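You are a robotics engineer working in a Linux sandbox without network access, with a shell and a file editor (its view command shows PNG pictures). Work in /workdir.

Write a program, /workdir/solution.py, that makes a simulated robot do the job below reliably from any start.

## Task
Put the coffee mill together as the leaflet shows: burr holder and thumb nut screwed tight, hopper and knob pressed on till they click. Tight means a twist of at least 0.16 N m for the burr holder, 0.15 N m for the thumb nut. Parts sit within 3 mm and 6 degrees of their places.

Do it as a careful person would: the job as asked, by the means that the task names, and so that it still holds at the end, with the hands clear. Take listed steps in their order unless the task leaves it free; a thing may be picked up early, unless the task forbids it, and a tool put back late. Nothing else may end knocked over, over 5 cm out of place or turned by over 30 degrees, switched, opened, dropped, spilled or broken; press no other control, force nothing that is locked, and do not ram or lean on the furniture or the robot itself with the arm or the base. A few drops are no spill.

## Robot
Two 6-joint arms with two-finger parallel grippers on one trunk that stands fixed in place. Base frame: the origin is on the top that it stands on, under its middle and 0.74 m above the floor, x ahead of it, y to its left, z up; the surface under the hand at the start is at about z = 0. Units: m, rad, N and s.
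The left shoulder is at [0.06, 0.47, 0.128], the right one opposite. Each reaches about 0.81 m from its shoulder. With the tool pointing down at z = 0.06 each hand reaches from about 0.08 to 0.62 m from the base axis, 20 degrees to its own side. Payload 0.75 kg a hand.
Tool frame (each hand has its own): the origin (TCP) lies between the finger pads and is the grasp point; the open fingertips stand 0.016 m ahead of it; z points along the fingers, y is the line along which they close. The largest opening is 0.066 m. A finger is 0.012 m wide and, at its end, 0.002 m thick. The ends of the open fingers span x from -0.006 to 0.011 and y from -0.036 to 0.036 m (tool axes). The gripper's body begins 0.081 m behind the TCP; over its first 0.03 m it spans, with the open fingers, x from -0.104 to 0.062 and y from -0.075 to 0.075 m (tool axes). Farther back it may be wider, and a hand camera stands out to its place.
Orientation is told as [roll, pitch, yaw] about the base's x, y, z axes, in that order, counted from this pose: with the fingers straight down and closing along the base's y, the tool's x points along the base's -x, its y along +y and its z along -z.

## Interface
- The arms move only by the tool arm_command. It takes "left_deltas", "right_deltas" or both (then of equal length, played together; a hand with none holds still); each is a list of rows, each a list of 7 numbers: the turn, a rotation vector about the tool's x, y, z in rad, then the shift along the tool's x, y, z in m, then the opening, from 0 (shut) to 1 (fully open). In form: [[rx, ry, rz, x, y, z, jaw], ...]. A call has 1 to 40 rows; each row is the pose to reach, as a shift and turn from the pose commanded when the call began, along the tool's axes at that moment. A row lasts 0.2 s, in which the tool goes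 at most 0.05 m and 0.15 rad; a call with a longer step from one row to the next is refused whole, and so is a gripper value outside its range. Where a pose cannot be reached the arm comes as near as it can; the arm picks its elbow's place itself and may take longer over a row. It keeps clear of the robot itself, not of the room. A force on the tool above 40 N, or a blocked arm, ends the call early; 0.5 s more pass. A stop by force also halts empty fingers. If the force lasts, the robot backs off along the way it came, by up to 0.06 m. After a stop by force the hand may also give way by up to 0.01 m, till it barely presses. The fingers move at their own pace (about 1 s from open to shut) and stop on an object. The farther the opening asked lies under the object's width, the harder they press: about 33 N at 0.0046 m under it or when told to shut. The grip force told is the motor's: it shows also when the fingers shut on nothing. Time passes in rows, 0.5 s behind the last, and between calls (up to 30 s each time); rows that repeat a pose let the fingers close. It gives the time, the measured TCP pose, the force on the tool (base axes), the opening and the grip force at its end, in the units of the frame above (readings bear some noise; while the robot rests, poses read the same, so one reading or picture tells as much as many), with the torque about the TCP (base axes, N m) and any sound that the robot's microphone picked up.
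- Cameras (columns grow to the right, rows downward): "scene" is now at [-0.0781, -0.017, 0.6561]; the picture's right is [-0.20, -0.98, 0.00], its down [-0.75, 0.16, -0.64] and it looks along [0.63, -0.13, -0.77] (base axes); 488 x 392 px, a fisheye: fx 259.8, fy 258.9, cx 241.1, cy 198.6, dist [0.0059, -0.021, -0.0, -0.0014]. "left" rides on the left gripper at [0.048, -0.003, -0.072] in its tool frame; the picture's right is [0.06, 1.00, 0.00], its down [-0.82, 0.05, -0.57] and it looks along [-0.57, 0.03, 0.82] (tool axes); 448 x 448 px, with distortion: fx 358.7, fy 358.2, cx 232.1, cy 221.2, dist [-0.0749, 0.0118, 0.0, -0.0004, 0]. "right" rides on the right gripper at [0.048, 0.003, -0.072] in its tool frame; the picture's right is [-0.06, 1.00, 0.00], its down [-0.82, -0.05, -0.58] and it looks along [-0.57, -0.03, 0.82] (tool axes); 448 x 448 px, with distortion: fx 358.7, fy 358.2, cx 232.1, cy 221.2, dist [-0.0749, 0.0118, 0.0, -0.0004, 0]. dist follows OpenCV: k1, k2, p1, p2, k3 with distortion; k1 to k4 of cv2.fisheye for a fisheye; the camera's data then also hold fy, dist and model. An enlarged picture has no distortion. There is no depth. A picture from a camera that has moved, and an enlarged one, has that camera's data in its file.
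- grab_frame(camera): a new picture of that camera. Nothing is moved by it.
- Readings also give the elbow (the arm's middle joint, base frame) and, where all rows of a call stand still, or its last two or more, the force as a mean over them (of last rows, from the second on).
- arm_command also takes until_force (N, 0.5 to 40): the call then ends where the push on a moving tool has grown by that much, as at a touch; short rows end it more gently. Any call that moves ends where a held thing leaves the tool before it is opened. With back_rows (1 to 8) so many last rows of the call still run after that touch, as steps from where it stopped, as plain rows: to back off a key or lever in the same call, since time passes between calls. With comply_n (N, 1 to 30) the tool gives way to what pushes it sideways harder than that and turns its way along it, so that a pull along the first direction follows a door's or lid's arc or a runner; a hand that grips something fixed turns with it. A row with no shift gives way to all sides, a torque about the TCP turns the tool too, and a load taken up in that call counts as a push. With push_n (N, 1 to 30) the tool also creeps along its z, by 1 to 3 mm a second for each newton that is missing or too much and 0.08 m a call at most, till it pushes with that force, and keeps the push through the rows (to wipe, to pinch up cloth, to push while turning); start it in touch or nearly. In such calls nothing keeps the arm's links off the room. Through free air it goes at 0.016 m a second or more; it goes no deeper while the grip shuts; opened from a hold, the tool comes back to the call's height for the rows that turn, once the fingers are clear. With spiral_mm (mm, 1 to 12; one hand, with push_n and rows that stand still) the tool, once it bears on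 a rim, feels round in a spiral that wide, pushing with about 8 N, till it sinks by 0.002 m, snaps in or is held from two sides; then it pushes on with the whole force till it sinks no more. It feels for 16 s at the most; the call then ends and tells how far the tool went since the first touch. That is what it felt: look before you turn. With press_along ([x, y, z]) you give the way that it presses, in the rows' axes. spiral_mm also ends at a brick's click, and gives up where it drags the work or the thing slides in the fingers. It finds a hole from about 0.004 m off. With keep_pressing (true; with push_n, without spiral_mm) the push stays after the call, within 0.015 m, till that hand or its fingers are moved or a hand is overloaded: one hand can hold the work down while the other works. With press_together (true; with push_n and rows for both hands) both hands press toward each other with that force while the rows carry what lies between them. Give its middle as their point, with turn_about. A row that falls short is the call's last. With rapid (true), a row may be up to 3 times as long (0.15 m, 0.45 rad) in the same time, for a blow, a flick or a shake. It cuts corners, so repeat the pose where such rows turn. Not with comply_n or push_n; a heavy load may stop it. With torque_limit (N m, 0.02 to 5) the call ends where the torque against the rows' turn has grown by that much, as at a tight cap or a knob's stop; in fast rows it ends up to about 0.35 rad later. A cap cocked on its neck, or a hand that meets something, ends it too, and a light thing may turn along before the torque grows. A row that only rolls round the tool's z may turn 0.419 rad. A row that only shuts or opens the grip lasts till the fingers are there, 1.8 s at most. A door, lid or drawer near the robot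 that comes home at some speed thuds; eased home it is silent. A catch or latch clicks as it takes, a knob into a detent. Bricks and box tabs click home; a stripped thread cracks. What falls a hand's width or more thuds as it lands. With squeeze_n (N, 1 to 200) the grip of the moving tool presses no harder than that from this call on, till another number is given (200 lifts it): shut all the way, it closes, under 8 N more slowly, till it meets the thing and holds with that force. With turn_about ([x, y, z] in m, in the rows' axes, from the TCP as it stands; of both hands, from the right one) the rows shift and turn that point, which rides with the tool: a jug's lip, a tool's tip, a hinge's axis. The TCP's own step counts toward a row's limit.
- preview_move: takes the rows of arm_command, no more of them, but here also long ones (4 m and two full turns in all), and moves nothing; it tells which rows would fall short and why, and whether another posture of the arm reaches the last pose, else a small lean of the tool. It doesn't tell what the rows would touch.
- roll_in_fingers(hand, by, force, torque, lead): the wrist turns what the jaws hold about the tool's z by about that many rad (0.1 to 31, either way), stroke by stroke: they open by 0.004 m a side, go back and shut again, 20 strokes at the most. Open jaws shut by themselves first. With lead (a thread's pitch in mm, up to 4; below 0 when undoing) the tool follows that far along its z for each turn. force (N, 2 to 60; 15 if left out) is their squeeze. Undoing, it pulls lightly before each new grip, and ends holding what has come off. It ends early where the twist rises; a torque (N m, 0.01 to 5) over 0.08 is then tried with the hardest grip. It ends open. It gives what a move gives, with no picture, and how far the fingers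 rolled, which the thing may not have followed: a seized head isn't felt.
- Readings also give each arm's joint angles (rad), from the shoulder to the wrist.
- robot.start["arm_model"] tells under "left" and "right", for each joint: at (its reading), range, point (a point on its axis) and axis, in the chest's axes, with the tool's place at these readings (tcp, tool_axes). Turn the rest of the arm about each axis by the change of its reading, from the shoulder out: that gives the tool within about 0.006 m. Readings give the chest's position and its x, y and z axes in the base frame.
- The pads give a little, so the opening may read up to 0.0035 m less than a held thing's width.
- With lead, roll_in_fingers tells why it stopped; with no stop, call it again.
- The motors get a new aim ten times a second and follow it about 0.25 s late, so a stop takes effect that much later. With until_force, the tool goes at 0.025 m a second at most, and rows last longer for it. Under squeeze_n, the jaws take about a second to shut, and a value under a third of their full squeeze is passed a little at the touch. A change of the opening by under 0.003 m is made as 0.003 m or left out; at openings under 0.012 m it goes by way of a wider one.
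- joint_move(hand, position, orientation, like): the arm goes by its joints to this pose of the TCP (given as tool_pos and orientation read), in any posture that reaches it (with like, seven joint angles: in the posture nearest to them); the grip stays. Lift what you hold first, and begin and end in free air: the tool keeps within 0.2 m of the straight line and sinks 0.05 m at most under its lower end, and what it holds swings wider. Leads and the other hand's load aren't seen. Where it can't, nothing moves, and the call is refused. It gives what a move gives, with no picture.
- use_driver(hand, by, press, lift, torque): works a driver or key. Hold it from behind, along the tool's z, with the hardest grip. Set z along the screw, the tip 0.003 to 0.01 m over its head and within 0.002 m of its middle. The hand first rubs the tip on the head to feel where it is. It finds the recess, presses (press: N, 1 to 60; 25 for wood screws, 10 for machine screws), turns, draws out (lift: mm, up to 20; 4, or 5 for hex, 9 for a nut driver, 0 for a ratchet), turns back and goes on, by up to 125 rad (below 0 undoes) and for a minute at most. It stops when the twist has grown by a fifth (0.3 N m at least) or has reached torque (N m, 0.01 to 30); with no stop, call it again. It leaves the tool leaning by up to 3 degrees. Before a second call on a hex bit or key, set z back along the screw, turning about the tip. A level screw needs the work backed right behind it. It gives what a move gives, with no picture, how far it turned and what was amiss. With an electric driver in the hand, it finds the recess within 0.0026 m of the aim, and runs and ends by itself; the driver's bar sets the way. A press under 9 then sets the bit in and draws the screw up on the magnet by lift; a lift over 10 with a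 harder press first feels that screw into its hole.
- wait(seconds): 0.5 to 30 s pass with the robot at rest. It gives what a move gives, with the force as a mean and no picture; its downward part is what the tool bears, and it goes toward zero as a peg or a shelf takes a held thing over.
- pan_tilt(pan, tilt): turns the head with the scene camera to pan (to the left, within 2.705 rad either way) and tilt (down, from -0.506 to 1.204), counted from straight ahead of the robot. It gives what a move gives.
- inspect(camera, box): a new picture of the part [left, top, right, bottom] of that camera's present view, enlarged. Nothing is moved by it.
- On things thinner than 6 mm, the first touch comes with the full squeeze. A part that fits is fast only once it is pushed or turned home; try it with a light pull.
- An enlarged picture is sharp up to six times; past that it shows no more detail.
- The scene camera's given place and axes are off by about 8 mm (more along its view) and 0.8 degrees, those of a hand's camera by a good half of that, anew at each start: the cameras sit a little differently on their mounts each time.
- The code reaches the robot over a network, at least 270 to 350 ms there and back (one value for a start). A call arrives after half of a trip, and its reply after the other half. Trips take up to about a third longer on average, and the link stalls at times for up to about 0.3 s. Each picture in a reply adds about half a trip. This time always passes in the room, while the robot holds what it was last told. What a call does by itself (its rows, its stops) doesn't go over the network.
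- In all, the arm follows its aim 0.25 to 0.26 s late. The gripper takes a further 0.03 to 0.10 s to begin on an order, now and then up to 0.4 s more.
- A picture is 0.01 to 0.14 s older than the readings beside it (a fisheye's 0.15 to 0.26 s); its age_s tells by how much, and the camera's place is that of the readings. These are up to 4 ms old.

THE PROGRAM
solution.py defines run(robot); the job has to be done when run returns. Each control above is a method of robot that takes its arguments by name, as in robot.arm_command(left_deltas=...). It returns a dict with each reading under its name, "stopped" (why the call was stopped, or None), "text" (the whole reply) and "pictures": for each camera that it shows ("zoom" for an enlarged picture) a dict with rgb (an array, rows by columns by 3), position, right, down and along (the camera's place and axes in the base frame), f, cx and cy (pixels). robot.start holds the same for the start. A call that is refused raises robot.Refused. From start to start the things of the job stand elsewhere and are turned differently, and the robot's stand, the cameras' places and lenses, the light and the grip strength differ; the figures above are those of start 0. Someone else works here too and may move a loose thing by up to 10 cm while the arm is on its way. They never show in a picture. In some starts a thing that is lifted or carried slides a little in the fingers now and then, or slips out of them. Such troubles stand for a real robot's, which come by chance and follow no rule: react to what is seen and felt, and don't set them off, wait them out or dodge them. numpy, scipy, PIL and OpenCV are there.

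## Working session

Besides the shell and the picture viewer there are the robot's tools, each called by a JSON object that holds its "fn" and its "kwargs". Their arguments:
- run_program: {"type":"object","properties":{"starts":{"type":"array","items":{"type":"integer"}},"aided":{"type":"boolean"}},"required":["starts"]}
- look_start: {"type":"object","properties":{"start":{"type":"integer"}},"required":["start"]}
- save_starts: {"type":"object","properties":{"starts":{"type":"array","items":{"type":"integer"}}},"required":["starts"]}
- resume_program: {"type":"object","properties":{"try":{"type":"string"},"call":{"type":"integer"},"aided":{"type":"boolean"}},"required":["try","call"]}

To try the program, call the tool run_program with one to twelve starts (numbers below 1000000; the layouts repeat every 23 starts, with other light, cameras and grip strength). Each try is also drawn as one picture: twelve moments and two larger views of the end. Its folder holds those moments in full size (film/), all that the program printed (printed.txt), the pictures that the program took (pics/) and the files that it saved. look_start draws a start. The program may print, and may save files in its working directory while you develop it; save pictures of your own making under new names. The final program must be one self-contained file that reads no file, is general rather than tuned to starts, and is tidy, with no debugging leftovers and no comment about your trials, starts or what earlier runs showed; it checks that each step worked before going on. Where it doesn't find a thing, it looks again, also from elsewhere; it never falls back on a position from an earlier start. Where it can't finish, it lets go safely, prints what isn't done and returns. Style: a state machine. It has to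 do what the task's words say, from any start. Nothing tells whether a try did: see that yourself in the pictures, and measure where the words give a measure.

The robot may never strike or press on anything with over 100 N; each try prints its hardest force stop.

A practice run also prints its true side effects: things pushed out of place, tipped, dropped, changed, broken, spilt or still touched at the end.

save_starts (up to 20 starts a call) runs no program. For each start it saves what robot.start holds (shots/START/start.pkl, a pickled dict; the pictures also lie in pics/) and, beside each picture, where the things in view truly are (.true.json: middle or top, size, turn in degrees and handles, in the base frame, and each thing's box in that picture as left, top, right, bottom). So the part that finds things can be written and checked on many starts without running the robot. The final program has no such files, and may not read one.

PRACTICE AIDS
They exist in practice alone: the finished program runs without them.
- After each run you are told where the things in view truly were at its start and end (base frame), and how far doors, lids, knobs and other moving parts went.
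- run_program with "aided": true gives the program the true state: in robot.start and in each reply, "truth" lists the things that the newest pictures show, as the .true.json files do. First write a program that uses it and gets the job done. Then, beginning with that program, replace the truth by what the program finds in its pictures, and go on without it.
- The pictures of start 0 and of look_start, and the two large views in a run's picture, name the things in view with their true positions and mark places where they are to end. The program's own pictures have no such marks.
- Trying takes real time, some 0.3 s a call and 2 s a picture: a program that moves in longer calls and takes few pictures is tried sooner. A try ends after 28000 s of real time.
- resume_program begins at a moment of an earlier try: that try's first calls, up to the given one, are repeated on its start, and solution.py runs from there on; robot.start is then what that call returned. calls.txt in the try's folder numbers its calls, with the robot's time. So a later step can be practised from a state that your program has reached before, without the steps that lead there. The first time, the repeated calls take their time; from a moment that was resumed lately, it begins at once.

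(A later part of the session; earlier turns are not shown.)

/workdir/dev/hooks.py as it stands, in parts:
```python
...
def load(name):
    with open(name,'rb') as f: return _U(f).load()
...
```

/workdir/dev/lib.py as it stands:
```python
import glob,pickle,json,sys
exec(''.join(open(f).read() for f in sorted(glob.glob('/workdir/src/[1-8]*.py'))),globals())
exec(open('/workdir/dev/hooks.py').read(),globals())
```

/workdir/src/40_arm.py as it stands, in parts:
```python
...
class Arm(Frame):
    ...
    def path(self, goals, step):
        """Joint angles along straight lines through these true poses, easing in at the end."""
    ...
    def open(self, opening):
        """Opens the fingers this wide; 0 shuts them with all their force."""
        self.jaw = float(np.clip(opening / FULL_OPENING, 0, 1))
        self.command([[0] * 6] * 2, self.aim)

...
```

```bash
cd /workdir; for s in 6 9 8 2 0; do echo == $s; dev/l 028_start$s 'AIDED|travel' 150 | grep -E "stroke|TROUBLE|width holder|tighten" | awk '/tighten/{n++; t=t" "$(NF-1); next} {if(n){print "   tighten",n,substr(t,1,140); n=0;t=""} print}' | sed 's/\]//g' | head -$([ $s = 6 ] && echo 16 || echo 8); done; for s in 6 9 8; do dev/l 028_start$s 'AIDED|travel' 150 | grep -B9 -A8 -m1 "missed the holder"; done
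```

```text
== 6
[ 62 170.8 width holder 0.0486 28.4
[ 99 269.4 width holder 0.0486 28.2
[104 273.9 stroke False 1.6 [0.6, -0.2, 65.1 lean [-0.0, -0.3 yaw -58.3 F [0.2, 0.6, -0.3 T [-0.05, -0.03, 0.05 3.054382441979512
[113 294.0 width holder 0.049 27.7
[118 301.2 stroke False 1.63 [1.3, -0.3, 65.6 lean [-0.2, -0.9 yaw -142.9 F [-1.2, -3.5, -0.6 T [0.15, -0.03, -0.02 3.0526538856593377
[127 321.2 width holder 0.049 27.7
[132 325.7 stroke False 1.69 [1.3, -0.0, 64.4 lean [-0.1, -0.1 yaw -151.8 F [0.8, -1.7, 0.0 T [-0.1, 0.01, -0.02 3.0551885378603716
[141 342.9 width holder 0.0493 27.7
[146 347.4 stroke False 1.47 [1.1, 0.1, 64.1 lean [0.3, 0.2 yaw -163.0 F [1.4, 3.1, 3.4 T [-0.25, 0.14, 0.02 3.0567499329732315
[155 364.9 width holder 0.0486 27.9
[160 369.4 stroke False 1.36 [0.9, -0.0, 63.9 lean [0.1, -0.4 yaw -174.0 F [0.3, -0.3, 0.1 T [-0.05, 0.03, -0.05 3.053877030715017
[167 385.1 width holder 0.0486 28.1
[172 389.8 stroke False 1.25 [0.5, 0.4, 63.6 lean [0.1, -0.1 yaw 170.5 F [0.9, 1.0, 2.4 T [-0.15, -0.07, -0.04 3.0537454873157523
[180 405.6 width holder 0.0493 28.1
[185 410.4 stroke False 1.2 [0.6, 0.2, 63.5 lean [0.2, 0.1 yaw 156.3 F [-2.0, -5.0, -0.3 T [0.13, 0.0, 0.0 3.0555284237836946
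[194 427.0 width holder 0.0486 28.3
== 9
[ 60 183.0 width holder 0.0485 32.5
[ 85 246.7 width holder 0.0487 32.6
[ 90 251.0 stroke False 1.69 [1.3, 0.0, 65.2 lean [-0.0, -0.0 yaw -56.8 F [0.6, 1.8, -0.6 T [-0.2, 0.07, -0.01 3.0575873738747976
[ 99 270.2 width holder 0.0487 32.7
[104 277.0 stroke False 1.55 [0.5, 0.1, 64.0 lean [0.1, -0.2 yaw -136.5 F [-0.4, -2.7, 0.0 T [0.17, -0.06, 0.0 3.058056386681655
[111 290.8 width holder 0.0492 32.9
[116 295.3 stroke False 1.39 [0.9, -0.2, 64.0 lean [0.1, -0.2 yaw -151.0 F [-0.7, -2.5, 0.1 T [0.03, -0.02, 0.0 3.057884246854419
[125 311.8 width holder 0.0485 33.1
== 8
[ 68 167.5 width holder 0.0486 28.3
[ 97 231.8 width holder 0.0486 29.0
[102 247.5 stroke True 1.41 [0.4, -0.1, 61.3 lean [0.2, 0.2 yaw -111.6 F [0.0, 2.5, 6.2 T [-0.33, 0.04, 0.05 -2.7726025268672996
[111 268.8 width holder 0.0489 28.9
[117 284.9 stroke False 0.63 [1.3, 0.6, 58.8 lean [-0.6, -0.7 yaw -12.8 F [-1.1, 3.0, -0.1 T [-0.15, -0.06, 0.03 -2.448182256338023
   tighten 26  0.19 0.2 0.2 0.25 0.26 0.1 0.2 0.24 0.31 0.12 0.21 0.24 0.25 0.32 0.09 0.14 0.28 0.2 0.26 0.12 0.3 0.16 0.22 0.27 0
[153 341.2 width holder 0.0494 29.0
[158 345.5 stroke False -0.32 [0.3, -0.3, 58.9 lean [0.1, 0.4 yaw -28.5 F [-0.2, 0.2, -1.3 T [-0.05, -0.07, 0.01 2.874019244189823
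== 2
[ 75 175.5 width holder 0.0486 27.4
[103 247.7 width holder 0.0486 27.8
[108 263.1 stroke True 1.47 [-0.5, -1.7, 61.3 lean [0.6, -0.4 yaw 158.7 F [0.3, -0.4, 9.6 T [-0.26, -0.09, 0.07 -2.769808766655624
[115 283.0 width holder 0.049 27.8
[121 297.4 stroke False 0.59 [0.3, -0.1, 58.8 lean [-0.1, -0.0 yaw -72.5 F [0.9, -1.5, -0.4 T [-0.01, -0.04, 0.04 -2.0239477651041247
   tighten 25  0.08 0.21 0.15 0.2 0.25 0.26 0.13 0.27 0.16 0.22 0.28 0.16 0.28 0.15 0.29 0.16 0.24 0.31 0.18 0.25 0.25 0.33 0.14 0.
[453 944.2 stroke True 5.4 [3.0, 1.9, 69.7 lean [-0.5, -0.5 yaw 96.1 F [-0.8, 4.6, 0.2 T [-0.15, -0.05, 0.05 -2.7718698246018705
[465 978.7 stroke True -0.42 [0.4, 0.6, 72.5 lean [1.3, 1.1 yaw 146.1 F [-0.8, 1.4, 1.8 T [-0.01, 0.03, 0.06 -2.772528391027378
== 0
[ 75 186.6 width holder 0.0483 33.0
[115 269.2 width holder 0.0486 32.3
[120 281.8 stroke True 1.38 [0.4, -0.6, 62.1 lean [0.5, -0.0 yaw -95.6 F [0.3, -3.6, 12.2 T [-0.2, 0.26, 0.05 -2.7713058856359605
[129 303.9 width holder 0.049 32.9
[134 320.3 stroke True 0.84 [0.4, -0.2, 58.6 lean [0.7, 0.7 yaw -53.2 F [-1.5, 2.6, 7.1 T [-0.24, -0.02, 0.12 -2.771760131829049
[142 338.9 width holder 0.049 32.5
[147 343.3 stroke False 0.22 [0.3, -0.2, 58.8 lean [-0.0, 0.7 yaw -61.4 F [-0.3, 1.8, -0.1 T [-0.12, -0.08, 0.0 2.7161066301942496
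   tighten 26  0.14 0.29 0.08 0.23 0.25 0.3 0.18 0.19 0.26 0.15 0.22 0.25 0.28 0.13 0.23 0.33 0.19 0.27 0.15 0.22 0.26 0.15 0.24 0.
[378 726.8] tighten F [-5.7, 0.5, 19.4] T [0.18, -0.05, 0.04] 3.0589957540671286
[379 728.1] tighten F [-4.7, 4.3, 22.1] T [0.04, -0.02, 0.02] 3.060372395177387
[380 729.4] tighten F [-5.8, 0.9, 18.6] T [0.19, 0.03, 0.0] 3.058602804207038
[381 730.7] tighten F [-5.2, 5.5, 22.7] T [0.07, 0.05, 0.05] 3.0594874778561847
[382 732.0] tighten F [-6.1, 4.9, 22.4] T [0.04, 0.06, 0.04] 3.0581254327138914
[383 733.2] tighten F [-5.4, 5.1, 21.6] T [0.08, 0.08, 0.0] 3.0568197341952366
[387 739.5] v104_r holder:0.73
[390 750.4] miss grip right [24.69 -1.14 2.31] [ 3.39 5.69 14.57] F [-2.7, -5.7, 2.4] T [0.07, 0.13, 0.0]
[391 752.5] width holder 0.007 28.3
[392 755.7] TROUBLE the right hand has missed the holder
[392 755.7] STATE RECOVER holder right cpu 159
[395 760.6] STATE CHECK holder right cpu 159
[396 760.6] v105_l jar:0.22 jar:0.60 holder:0.17 holder:0.29
[397 760.6] v106_r jar:0.42 jar:0.50 holder:0.18 holder:0.23
[397 760.6] TROUBLE the holder is not on the mill
[397 760.6] STATE RECOVER holder right cpu 172
[399 776.8] STATE CHECK holder right cpu 172
[399 776.8] STATE PREPARE holder right cpu 172
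[370 685.4] tighten F [-1.5, -1.7, -1.1] T [-0.01, -0.07, 0.03] 3.060167696214073
[371 686.6] tighten F [0.2, 2.1, 0.7] T [-0.15, 0.0, 0.04] 3.058408360722359
[372 687.9] tighten F [0.9, 1.8, 0.5] T [-0.17, 0.0, 0.0] 3.061070454713935
[373 689.0] tighten F [-0.5, -0.4, -1.7] T [-0.09, -0.02, 0.01] 3.056726233664912
[374 690.3] tighten F [0.8, 0.8, -0.2] T [-0.12, 0.01, -0.01] 3.06059671914306
[375 691.5] tighten F [0.2, -1.4, -0.9] T [-0.11, -0.01, 0.01] 3.0594945617693563
[379 696.4] v099_r holder:0.23 holder:0.35
[382 710.9] miss grip right [22.95 5.92 0.41] [ 3.16 4.41 12.57] F [-1.3, -5.0, -1.6] T [0.12, -0.04, 0.01]
[383 712.9] width holder 0.0 24.9
[384 714.9] TROUBLE the right hand has missed the holder
[384 714.9] STATE RECOVER holder right cpu 164
[387 720.1] STATE CHECK holder right cpu 164
[388 720.1] v100_l jar:0.08 jar:0.22 holder:0.23 holder:0.76
[389 720.1] v101_r jar:0.16 jar:0.30 holder:0.63 holder:0.70
[389 720.1] SEATING holder False [1.5, -36.5, 63.5] lean [0.2, 0.6] yaw -133.1
[389 720.1] STATE PREPARE holder right cpu 177
[391 742.1] STATE PICK holder left cpu 177
[393 745.7] v102_l spindle:0.97 crank:0.93
[720 1155.7] tighten F [0.3, -1.6, 20.2] T [0.02, -0.05, 0.16] 1.6515300879233428
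[721 1156.9] tighten F [-0.2, -0.6, 17.5] T [-0.09, -0.13, 0.29] 1.6429098585734387
[722 1158.2] tighten F [0.9, -1.4, 17.6] T [-0.09, -0.1, 0.16] 1.6347111308989248
[723 1159.5] tighten F [1.3, -4.1, 20.8] T [0.08, 0.05, 0.21] 1.62712333811049
[724 1160.8] tighten F [0.0, -2.8, 17.1] T [-0.1, -0.11, 0.38] 1.6102073304425364
[725 1162.1] tighten F [-0.1, -1.6, 18.4] T [-0.15, -0.09, 0.16] 1.6013736736023052
[729 1166.7] v097_l holder:0.79
[732 1172.9] miss grip left [ 0.09 1.81 -1.95] [ 0.13 0.03 -0.08] F [-1.0, 2.4, -1.2] T [-0.15, -0.06, -0.01]
[733 1174.6] width holder 0.0533 29.0
[734 1176.1] TROUBLE the left hand has missed the holder
[734 1176.1] STATE RECOVER holder left cpu 112
[737 1181.0] STATE CHECK holder left cpu 112
[738 1181.0] v098_r jar:0.56 jar:0.85 holder:0.72
[739 1181.0] v099_l jar:0.74 holder:0.75
[739 1181.0] SEATING holder False [-0.0, -0.1, 58.2] lean [-0.3, -0.0] yaw 32.2
[739 1181.0] STATE FASTEN holder left cpu 115
[742 1189.2] v100_l holder:0.79
[744 1192.1] v101_l holder:0.77
```

```bash
cd /workdir; cat > dev/track.py <<'E'
"""track.py run name... : truth of the parts at each view where it changed"""
exec(open('/workdir/dev/lib.py').read())
d=glob.glob(f'/workdir/runs/{sys.argv[1]}')[0]; last={}
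for f in sorted(glob.glob(d+'/views/*.pkl')):
    T=load(f)[3]
    for n in sys.argv[2:]:
        if n in T:
            t=T[n]; s=np.array([*np.array(t['centre'])*1000,t['tilt'],t['yaw']/10])
            if n not in last or np.abs(s-last[n]).max()>2.5: last[n]=s; print(os.path.basename(f)[:6],n,t['centre'],t['yaw'],t['tilt'])
E
python3 dev/track.py 028_start2 ring | tail -8; dev/l 028_start2 'AIDED' 150 | awk '/STATE FASTEN nut/,/STATE GIVE/' | grep -v tighten | tail -n +28 | head -60
```

```text
v074_r ring [0.165, 0.008, 0.169] 109.0 0
v075_r ring [0.165, 0.008, 0.103] 109.0 0
v077_r ring [0.165, 0.008, 0.098] 108.0 0
v078_r ring [0.165, 0.008, 0.093] 108.0 0
v079_r ring [0.165, 0.007, 0.088] 109.0 0
v192_l ring [0.169, 0.007, 0.108] 32.0 3
v194_l ring [0.168, 0.007, 0.101] 32.0 1
v202_l ring [0.165, 0.006, 0.099] 31.0 0
[484 1022.8] v171_l nut:0.84
[486 1027.0] miss grip left [0.3 0.32 0.15] [ 0. -0.02 -0.07] F [-0.3, -3.0, 0.4] T [0.16, 0.02, 0.03]
[487 1028.7] width nut 0.0224 27.7
[491 1036.7] v172_r hopper:0.95 crank:0.66 crank:0.81 spindle:0.00 spindle:0.00 nut:0.91
[492 1036.7] v173_l hopper:0.84 crank:0.87 spindle:0.00 spindle:0.00 nut:0.89
[492 1036.7] stroke True 3.06 [0.3, 0.3, 72.3] lean [1.0, 0.7] yaw -138.3 F [-1.5, 4.6, 0.1] T [-0.16, -0.07, 0.03] -2.7742710823300243
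[497 1050.2] v174_l nut:0.87
[499 1054.3] miss grip left [-0.14 0.37 -0.04] [-0.02 0.13 -0.09] F [-0.6, -0.3, -0.2] T [-0.04, -0.01, -0.02]
[500 1055.9] width nut 0.0228 28.0
[504 1063.7] v175_r hopper:0.97 crank:0.81 spindle:0.00 spindle:0.00 nut:0.91
[505 1063.7] v176_l hopper:0.85 crank:0.79 spindle:0.00 spindle:0.00 nut:0.78
[505 1063.7] stroke True 2.34 [0.4, 0.3, 71.9] lean [0.9, 0.4] yaw -99.0 F [0.3, -0.9, -0.3] T [0.18, -0.03, 0.06] -2.780119444919212
[510 1075.1] v177_l nut:0.85
[512 1079.3] miss grip left [0.23 0.37 0.53] [ 0.08 -0.01 0.02] F [-0.4, 2.0, 0.1] T [-0.01, -0.05, 0.0]
[513 1081.0] width nut 0.0224 27.9
[517 1096.3] v178_r hopper:0.95 crank:0.75 spindle:0.00 spindle:0.00 nut:0.95
[518 1096.3] v179_l hopper:0.89 crank:0.71 spindle:0.00 spindle:0.00 nut:0.82
[518 1096.3] stroke True 1.67 [-1.4, 0.6, 71.0] lean [-0.6, 0.6] yaw -58.9 F [-0.1, -0.8, 2.3] T [0.1, -0.01, 0.02] -2.7721515065136195
[523 1107.6] v180_l nut:0.86
[525 1111.7] miss grip left [ 0.51 0.12 -0.12] [-0.1 -0.23 -0. ] F [0.8, 1.2, -1.2] T [-0.08, -0.07, -0.02]
[526 1113.3] width nut 0.0228 27.5
[530 1129.7] v181_r hopper:0.91 crank:0.68 spindle:0.00 spindle:0.00 nut:0.88
[531 1129.7] v182_l hopper:0.85 crank:0.70 spindle:0.00 spindle:0.00 nut:0.86
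[531 1129.7] stroke True 0.98 [-2.3, 0.7, 70.2] lean [-1.0, 1.0] yaw -19.2 F [1.1, 1.4, -1.1] T [0.06, 0.07, 0.16] -2.7665950941246904
[536 1140.8] v183_l nut:0.88
[538 1144.9] miss grip left [ 0.48 -0.1 -0.77] [ 0.13 -0.03 0.28] F [-1.0, 1.5, -0.9] T [-0.09, -0.05, -0.04]
[539 1146.4] width nut 0.0228 27.2
[541] stopped: stopped in row 11 (left hand): the torque grew by the amount asked; the commanded pose is now the measured one heard: None
[543 1153.2] v184_r hopper:0.94 crank:0.70 spindle:0.00 spindle:0.00 nut:0.52 nut:0.64
[544 1153.2] v185_l hopper:0.90 crank:0.71 spindle:0.00 spindle:0.00 nut:0.83
[544 1153.2] stroke False 0.1 [-4.3, 0.6, 70.5] lean [-3.1, 1.0] yaw -69.3 F [0.6, -0.2, 0.1] T [0.0, -0.08, 0.0] 1.9669367732419951
[558 1179.2] travel right 1 5.0 [278.6, -209.6, 200.0] lean [36.8, 43.9] yaw -130.0
[560 1185.9] travel right 1 5.0 [117.6, -162.6, 156.4] lean [6.8, 32.1] yaw -102.0
[561 1189.4] STATE CHECK nut left cpu 243
[562 1189.4] v186_r hopper:0.90 crank:0.48 crank:0.41 spindle:0.00 spindle:0.00 nut:0.90
[563 1189.4] v187_l hopper:0.90 crank:0.85 spindle:0.00 spindle:0.00 nut:0.85
[563 1189.4] SEATING nut True [-4.1, -0.0, 69.8] lean [-3.0, 1.2] yaw -74.1
[563 1189.4] STATE PREPARE nut left cpu 248
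[563 1189.4] travel left 2 5.0 [118.0, 165.5, 159.2] lean [6.8, -32.1] yaw 102.0
[564 1201.9] STATE PICK nut right cpu 248
[564 1201.9] travel right 1 5.0 [166.3, 6.1, 220.0] lean [0.0, -0.0] yaw -110.8
[566 1205.7] v188_r knob:0.88
[568 1208.4] v189_r nut:0.80
[570 1211.2] v190_r nut:0.81
[570 1211.2] miss grip right [ 0.46 0.46 -0.4 ] [ 0.12 0.14 -0.16] F [-0.1, 0.9, -0.4] T [0.09, 0.01, -0.01]
[571 1213.5] width nut 0.0224 28.1
[572 1213.5] v191_r nut:0.81
[572 1213.5] STATE INSERT nut right cpu 249
[573 1216.3] travel right 1 3.1 [170.8, 9.2, 192.2] lean [-2.1, -1.7] yaw 173.1
[575 1220.6] v192_l hopper:0.81 crank:0.18 crank:0.26 spindle:0.28 spindle:0.46 nut:0.91
[576 1220.6] v193_r hopper:0.71 crank:0.09 crank:0.14 spindle:0.00 spindle:0.00 nut:0.71
[580 1232.8] v194_l hopper:0.76 crank:0.25 crank:0.28 spindle:0.28 spindle:0.43 nut:0.88
[581 1232.8] v195_r hopper:0.71 crank:0.08 crank:0.12 spindle:0.00 spindle:0.00 nut:0.71
[581 1232.8] line_up 86 [-0.5, -0.1, 85.5] lean [0.3, 0.1] yaw -150.1 want 210
[586 1246.8] v196_l hopper:0.74 crank:0.24 crank:0.28 spindle:0.34 spindle:0.46 nut:0.88
[587 1246.8] v197_r hopper:0.71 crank:0.09 crank:0.10 spindle:0.00 spindle:0.00 nut:0.73
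[587 1246.8] line_up 86 [-0.6, -0.1, 85.1] lean [0.2, -0.2] yaw -150.1 want 210
[592 1260.9] v198_l hopper:0.80 crank:0.26 crank:0.24 spindle:0.24 spindle:0.41 nut:0.92
[593 1260.9] v199_r hopper:0.70 crank:0.09 crank:0.11 spindle:0.00 spindle:0.00 nut:0.69
[593 1260.9] line_up 86 [-0.5, 0.1, 83.7] lean [0.4, -0.0] yaw -149.8 want 210
```

```bash
cd /workdir; wc -l src/* dev/*.py; ls runs | tail -20
```

```text
   107 src/10_geometry.py
   141 src/20_shapes.py
   316 src/30_belief.py
   261 src/40_arm.py
   292 src/50_bench.py
    58 src/60_finder.py
   416 src/70_job.py
    14 dev/aided.py
    12 dev/base0.py
    15 dev/build.py
    33 dev/cal1.py
    37 dev/cal2.py
    65 dev/dims.py
    54 dev/dims2.py
    41 dev/e1.py
    23 dev/e10.py
    28 dev/e11.py
    19 dev/e12.py
    32 dev/e13.py
    14 dev/e2.py
    10 dev/e3.py
    22 dev/e4.py
    42 dev/e5.py
    16 dev/e6.py
    18 dev/e7.py
    17 dev/e8.py
    29 dev/e9.py
    30 dev/fing.py
    63 dev/fing2.py
    15 dev/fit1.py
    80 dev/hooks.py
    37 dev/lag.py
     3 dev/lib.py
    11 dev/mont.py
    10 dev/shapes.py
    17 dev/show.py
    19 dev/show2.py
    20 dev/t_ekf.py
     9 dev/track.py
   209 dev/vision.py
  2655 total
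015_start2
016_start2
017_start2
018_start2
019_start2
020_start2
021_start2
022_start2
023_start2
024_start2
025_start2
026_start2
027_start6
027_start8
028_start0
028_start13
028_start2
028_start6
028_start8
028_start9
```

```bash
cd /workdir; cat src/10_geometry.py src/20_shapes.py
```

```text
from dataclasses import dataclass
from enum import Enum
from itertools import combinations

import cv2
import numpy as np
from scipy.spatial import ConvexHull, cKDTree
from scipy.spatial.transform import Rotation

MM = 1e-3
DEG = np.pi / 180
UP = np.array([0.0, 0.0, 1.0])
FINGERS_DOWN = np.diag([-1.0, 1.0, -1.0])


class Trouble(Exception):
    """A step did not work out."""


# ---------------------------------------------------------------- geometry

def unit(v):
    v = np.asarray(v, float)
    return v / np.maximum(np.linalg.norm(v, axis=-1, keepdims=True), 1e-12)


def turn(vector):
    return Rotation.from_rotvec(np.asarray(vector, float)).as_matrix()


def turn_vector(R):
    return Rotation.from_matrix(R).as_rotvec()


def about_z(angle):
    return turn([0, 0, angle])


def wrap(angle, period=2 * np.pi):
    return (angle + period / 2) % period - period / 2


def bearing(v):
    return np.arctan2(v[1], v[0])


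def level(angle):
    return np.array([np.cos(angle), np.sin(angle), 0.0])


def between(p, q, step):
    return np.linspace(p, q, int(np.linalg.norm(q - p) / step) + 2)


def turn_between(a, b):
    axis = np.cross(a, b)
    return turn(unit(axis) * np.arctan2(np.linalg.norm(axis), np.dot(a, b)))


class Pose:
    def __init__(self, R=np.eye(3), p=(0, 0, 0)):
        self.R, self.p = np.array(R, float), np.array(p, float)

    def __matmul__(self, other):
        return Pose(self.R @ other.R, self.world(other.p))

    def inverse(self):
        return Pose(self.R.T, -self.p @ self.R)

    def world(self, points):
        return np.asarray(points) @ self.R.T + self.p

    def local(self, points):
        return (np.asarray(points) - self.p) @ self.R

    def shifted(self, by):
        return Pose(self.R, self.p + by)

    def towards(self, other, share):
        return Pose(turn(share * turn_vector(other.R @ self.R.T)) @ self.R, self.p + share * (other.p - self.p))

    def upright(self):
        return Pose(turn_between(self.axis, UP) @ self.R, self.p)

    @property
    def axis(self):
        return self.R[:, 2]

    @property
    def yaw(self):
        return bearing(self.R[:, 0])

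    @property
    def lean(self):
        return np.arccos(np.clip(self.R[2, 2], -1, 1))


def hand_pose(point, yaw, pitch=0.0):
    """Fingers down, or raised by pitch towards yaw; the camera is on the side opposite to yaw."""
    return Pose(about_z(yaw) @ turn([0, -pitch, 0]) @ FINGERS_DOWN, point)


def level_pose(point, yaw, roll):
    """Fingers level and pointing towards yaw; without roll they close sideways and the camera is below."""
    return hand_pose(point, yaw, np.pi / 2) @ Pose(about_z(roll))


# ------------------------------------------------- shapes (given in mm)

def circle(r, z, step):
    """Points on a level circle, and its tangents there."""
    a = np.linspace(0, 2 * np.pi, max(10, int(2 * np.pi * r / step)), endpoint=False)
    return np.c_[r * np.cos(a), r * np.sin(a), z + 0 * a], np.c_[-np.sin(a), np.cos(a), 0 * a]


class Shape:
    """A thing's edges, the solids that hide edges and a cloud of points on it, with z up from its foot."""

    def __init__(self):
        self.rings, self.cones, self.lines, self.faces, self.hulls = [], [], [], [], []
        self.cloud = np.zeros((0, 3))

    def lathe(self, profile, edges=(), x=0.0):
        """A turned body: its profile as (radius, height), and which corners show as edges."""
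        profile, at = np.array(profile, float) * MM, np.array([x * MM, 0, 0])
        self.rings += [(at, *profile[i]) for i in edges]
        for a, b in zip(profile[:-1], profile[1:]):
            self.faces.append((at, *a, *b))
            if b[1] - a[1] > 2 * MM:
                self.cones.append((at, *a, *b))
            for r, z in between(a, b, 7 * MM):
                self.cloud = np.vstack([self.cloud, at + circle(r, z, 7 * MM)[0]])
        return self

    def path(self, points):
        points = np.array(points, float) * MM
        self.lines += list(zip(points[:-1], points[1:]))
        return self

    def fourfold(self, points):
        """A path and its mirror images in x and y."""
        for signs in ((1, 1, 1), (1, -1, 1), (-1, 1, 1), (-1, -1, 1)):
            self.path(np.multiply(points, signs))
        return self

    def hull(self, points):
        points = np.array(points, float) * MM
        self.hulls.append(np.unique(ConvexHull(points).equations.round(7), axis=0))
        self.cloud = np.vstack([self.cloud] + [between(p, q, 10 * MM) for p, q in combinations(points, 2)])
        return self

    def box(self, xs, ys, zs, edges=True):
        self.hull([(x, y, z) for x in xs for y in ys for z in zs])
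        if edges:
            corners = [(xs[0], ys[0]), (xs[1], ys[0]), (xs[1], ys[1]), (xs[0], ys[1])]
            for z in zs:
                self.path([(*c, z) for c in corners + corners[:1]])
            for c in corners:
                self.path([(*c, z) for z in zs])
        return self

    def outline(self, eye, step):
        """Points along the edges as seen from eye, and their tangents."""
        points, tangents, lines = [np.zeros((0, 3))], [np.zeros((0, 3))], list(self.lines)
        for at, r, z in self.rings:
            ring, along = circle(r, z, step)
            points.append(at + ring)
            tangents.append(along)
        for at, r0, z0, r1, z1 in self.cones:
            d = eye - at
            c = (r0 + (r1 - r0) * (d[2] - z0) / (z1 - z0)) / max(np.hypot(d[0], d[1]), 1e-9)
            if abs(c) < 0.95:
                for a in bearing(d) + np.array([-1, 1]) * np.arccos(c):
                    lines.append((at + r0 * level(a) + z0 * UP, at + r1 * level(a) + z1 * UP))
        for p, q in lines:
            n = max(1, int(np.linalg.norm(q - p) / step))
            points.append(p + np.outer((np.arange(n) + 0.5) / n, q - p))
            tangents.append(np.tile(unit(q - p), (n, 1)))
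        return np.vstack(points), np.vstack(tangents)

    def hides(self, points, eye):
        """Which of the points this shape hides from eye."""
        far = np.linalg.norm(eye - points, axis=1)
        rays = (eye - points) / far[:, None]
        hidden, near, skin = np.zeros(len(points), bool), 0.5 * MM, 0.03 * MM
        with np.errstate(all='ignore'):
            for at, r0, z0, r1, z1 in self.faces:
                (x, y, z), (dx, dy, dz) = (points - at).T, rays.T
                if abs(z1 - z0) < 1e-6:
                    t = (z0 - z) / dz
                    r = np.hypot(x + t * dx, y + t * dy)
                    hidden |= (t > near) & (t < far) & (r > min(r0, r1)) & (r < max(r0, r1))
                    continue
                slope = (r1 - r0) / (z1 - z0)
                r, dr = r0 + slope * (z - z0) - np.sign(z1 - z0) * skin, slope * dz
                a, b, c = dx * dx + dy * dy - dr * dr, x * dx + y * dy - r * dr, x * x + y * y - r * r
                root = np.sqrt(b * b - a * c)
                for t in ((-b - root) / a, (-b + root) / a):
                    hidden |= (t > near) & (t < far) & (z + t * dz > min(z0, z1)) & (z + t * dz < max(z0, z1))
            for planes in self.hulls:
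                slope = rays @ planes[:, :3].T
                t = -(points @ planes[:, :3].T + planes[:, 3] + skin) / slope
                enter, leave = np.where(slope < 0, t, -np.inf).max(1), np.where(slope >= 0, t, np.inf).min(1)
                hidden |= (leave > enter) & (leave > 0) & (enter < far)
        return hidden


def hand_shape(opening):
    """The gripper in its tool frame; the edges are those that its own camera sees."""
    shape = Shape().box((-25, 25), (-75, 75), (-115, -81), edges=False)
    shape.box((-104, 62), (-25, 25), (-115, -81), edges=False).box((-30, 30), (-30, 30), (-200, -115), edges=False)
    for side in (-1, 1):
        def at(x, y, z):
            return x, side * (opening / MM / 2 + y), z
        shape.path([at(7.91, -0.07, 16), at(-1.91, -0.07, 16), at(-23.69, 5.99, -44)])
        shape.path([at(7.91, 2.13, 16), at(13.97, 15.01, -14)])
        shape.hull([at(x, y, 16.3) for x in (-2.2, 8.2) for y in (-0.3, 2.4)]
                   + [at(x, y, -60) for x in (-30, 24) for y in (7, 36)])
        shape.hull([at(x, y, z) for x in (-30, 32) for y in (9, 60) for z in (-81, -46)])
    return shape


SHAPES = {
    'jar': Shape().lathe([(0, 0), (30, 0), (30, 7), (29.15, 7), (29.15, 58.7), (24.6, 58.7), (24.6, 72), (21.3, 72),
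                          (21.3, 58.7), (0, 58.7)], edges=(1, 2, 4, 6, 7)),
    'holder': Shape().lathe([(0, 0), (28.7, 0), (28.7, 13), (29.05, 13), (29.05, 17), (24.65, 17), (24.65, 29),
                             (21.2, 29), (21.2, 17), (15.6, 17), (15.6, 14), (10.7, 14), (10.7, 17), (2.9, 17),
                             (2.9, 23.6), (0, 23.6)], edges=(1, 4, 6, 7, 9, 12))
    .fourfold([(24.26, 4.35, 17), (24.26, 4.35, 29), (20.84, 3.9, 29), (20.84, 3.9, 17)])
    .fourfold([(4, 9.9, 17), (4, 14.9, 17)]),
    'spindle': Shape().lathe([(0, 0), (12.55, 0), (12.55, 6), (11.2, 6), (5.85, 18), (5.3, 18), (5.3, 57.9),
                              (0, 57.9)], edges=(1, 2, 4, 6))
    .box((-3.4, 3.4), (-3.4, 3.4), (57.9, 70)).lathe([(2.9, 70), (2.9, 82), (1.9, 83), (0, 83)], edges=(2,)),
    'ring': Shape().lathe([(12.5, 0), (18.5, 0), (19.5, 2), (19.5, 22), (13.6, 22), (9.05, 14.8), (12.5, 0)],
                          edges=(1, 3, 4, 5))
    .fourfold([(19.2, 3.3, 11.1), (23.75, 3.3, 11.1), (23.75, 3.3, 3), (23.75, 1.75, 0), (23.75, 0, 0)])
    .fourfold([(23.75, 3.3, 11.1), (23.75, 0, 11.1)])
    .box((19, 23.75), (-3.3, 3.3), (3, 11.1), edges=False).box((-23.75, -19), (-3.3, 3.3), (3, 11.1), edges=False),
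    'hopper': Shape().lathe([(25.7, 0), (29.15, 0), (29.15, 50), (25.7, 50), (25.7, 0)], edges=(1, 2, 3))
    .lathe([(6.5, 42), (10.3, 42), (10.3, 50), (6.5, 50), (6.5, 42)], edges=(2, 3)),
    'crank': Shape().box((-9.5, 9.5), (-9.5, 9.5), (0, 12)).box((9.5, 70), (-5.25, 5.25), (0, 6))
    .fourfold([(0, 3.7, 12), (3.7, 3.7, 12), (3.7, 0, 12)])
    .lathe([(0, 0), (10.95, 0), (10.95, 6.2), (4.05, 6.2), (4.05, 25), (3.05, 26), (0, 26)], edges=(1, 2, 5), x=79.6),
    'nut': Shape().lathe([(0, 0), (11.9, 0), (11.9, 14.2), (7.9, 18), (0, 18)], edges=(1, 2, 3)),
    'knob': Shape().lathe([(0, 0), (10, 0), (14, 20.5), (14, 28), (8.3, 33), (0, 33)], edges=(1, 2, 3, 4)),
}
```

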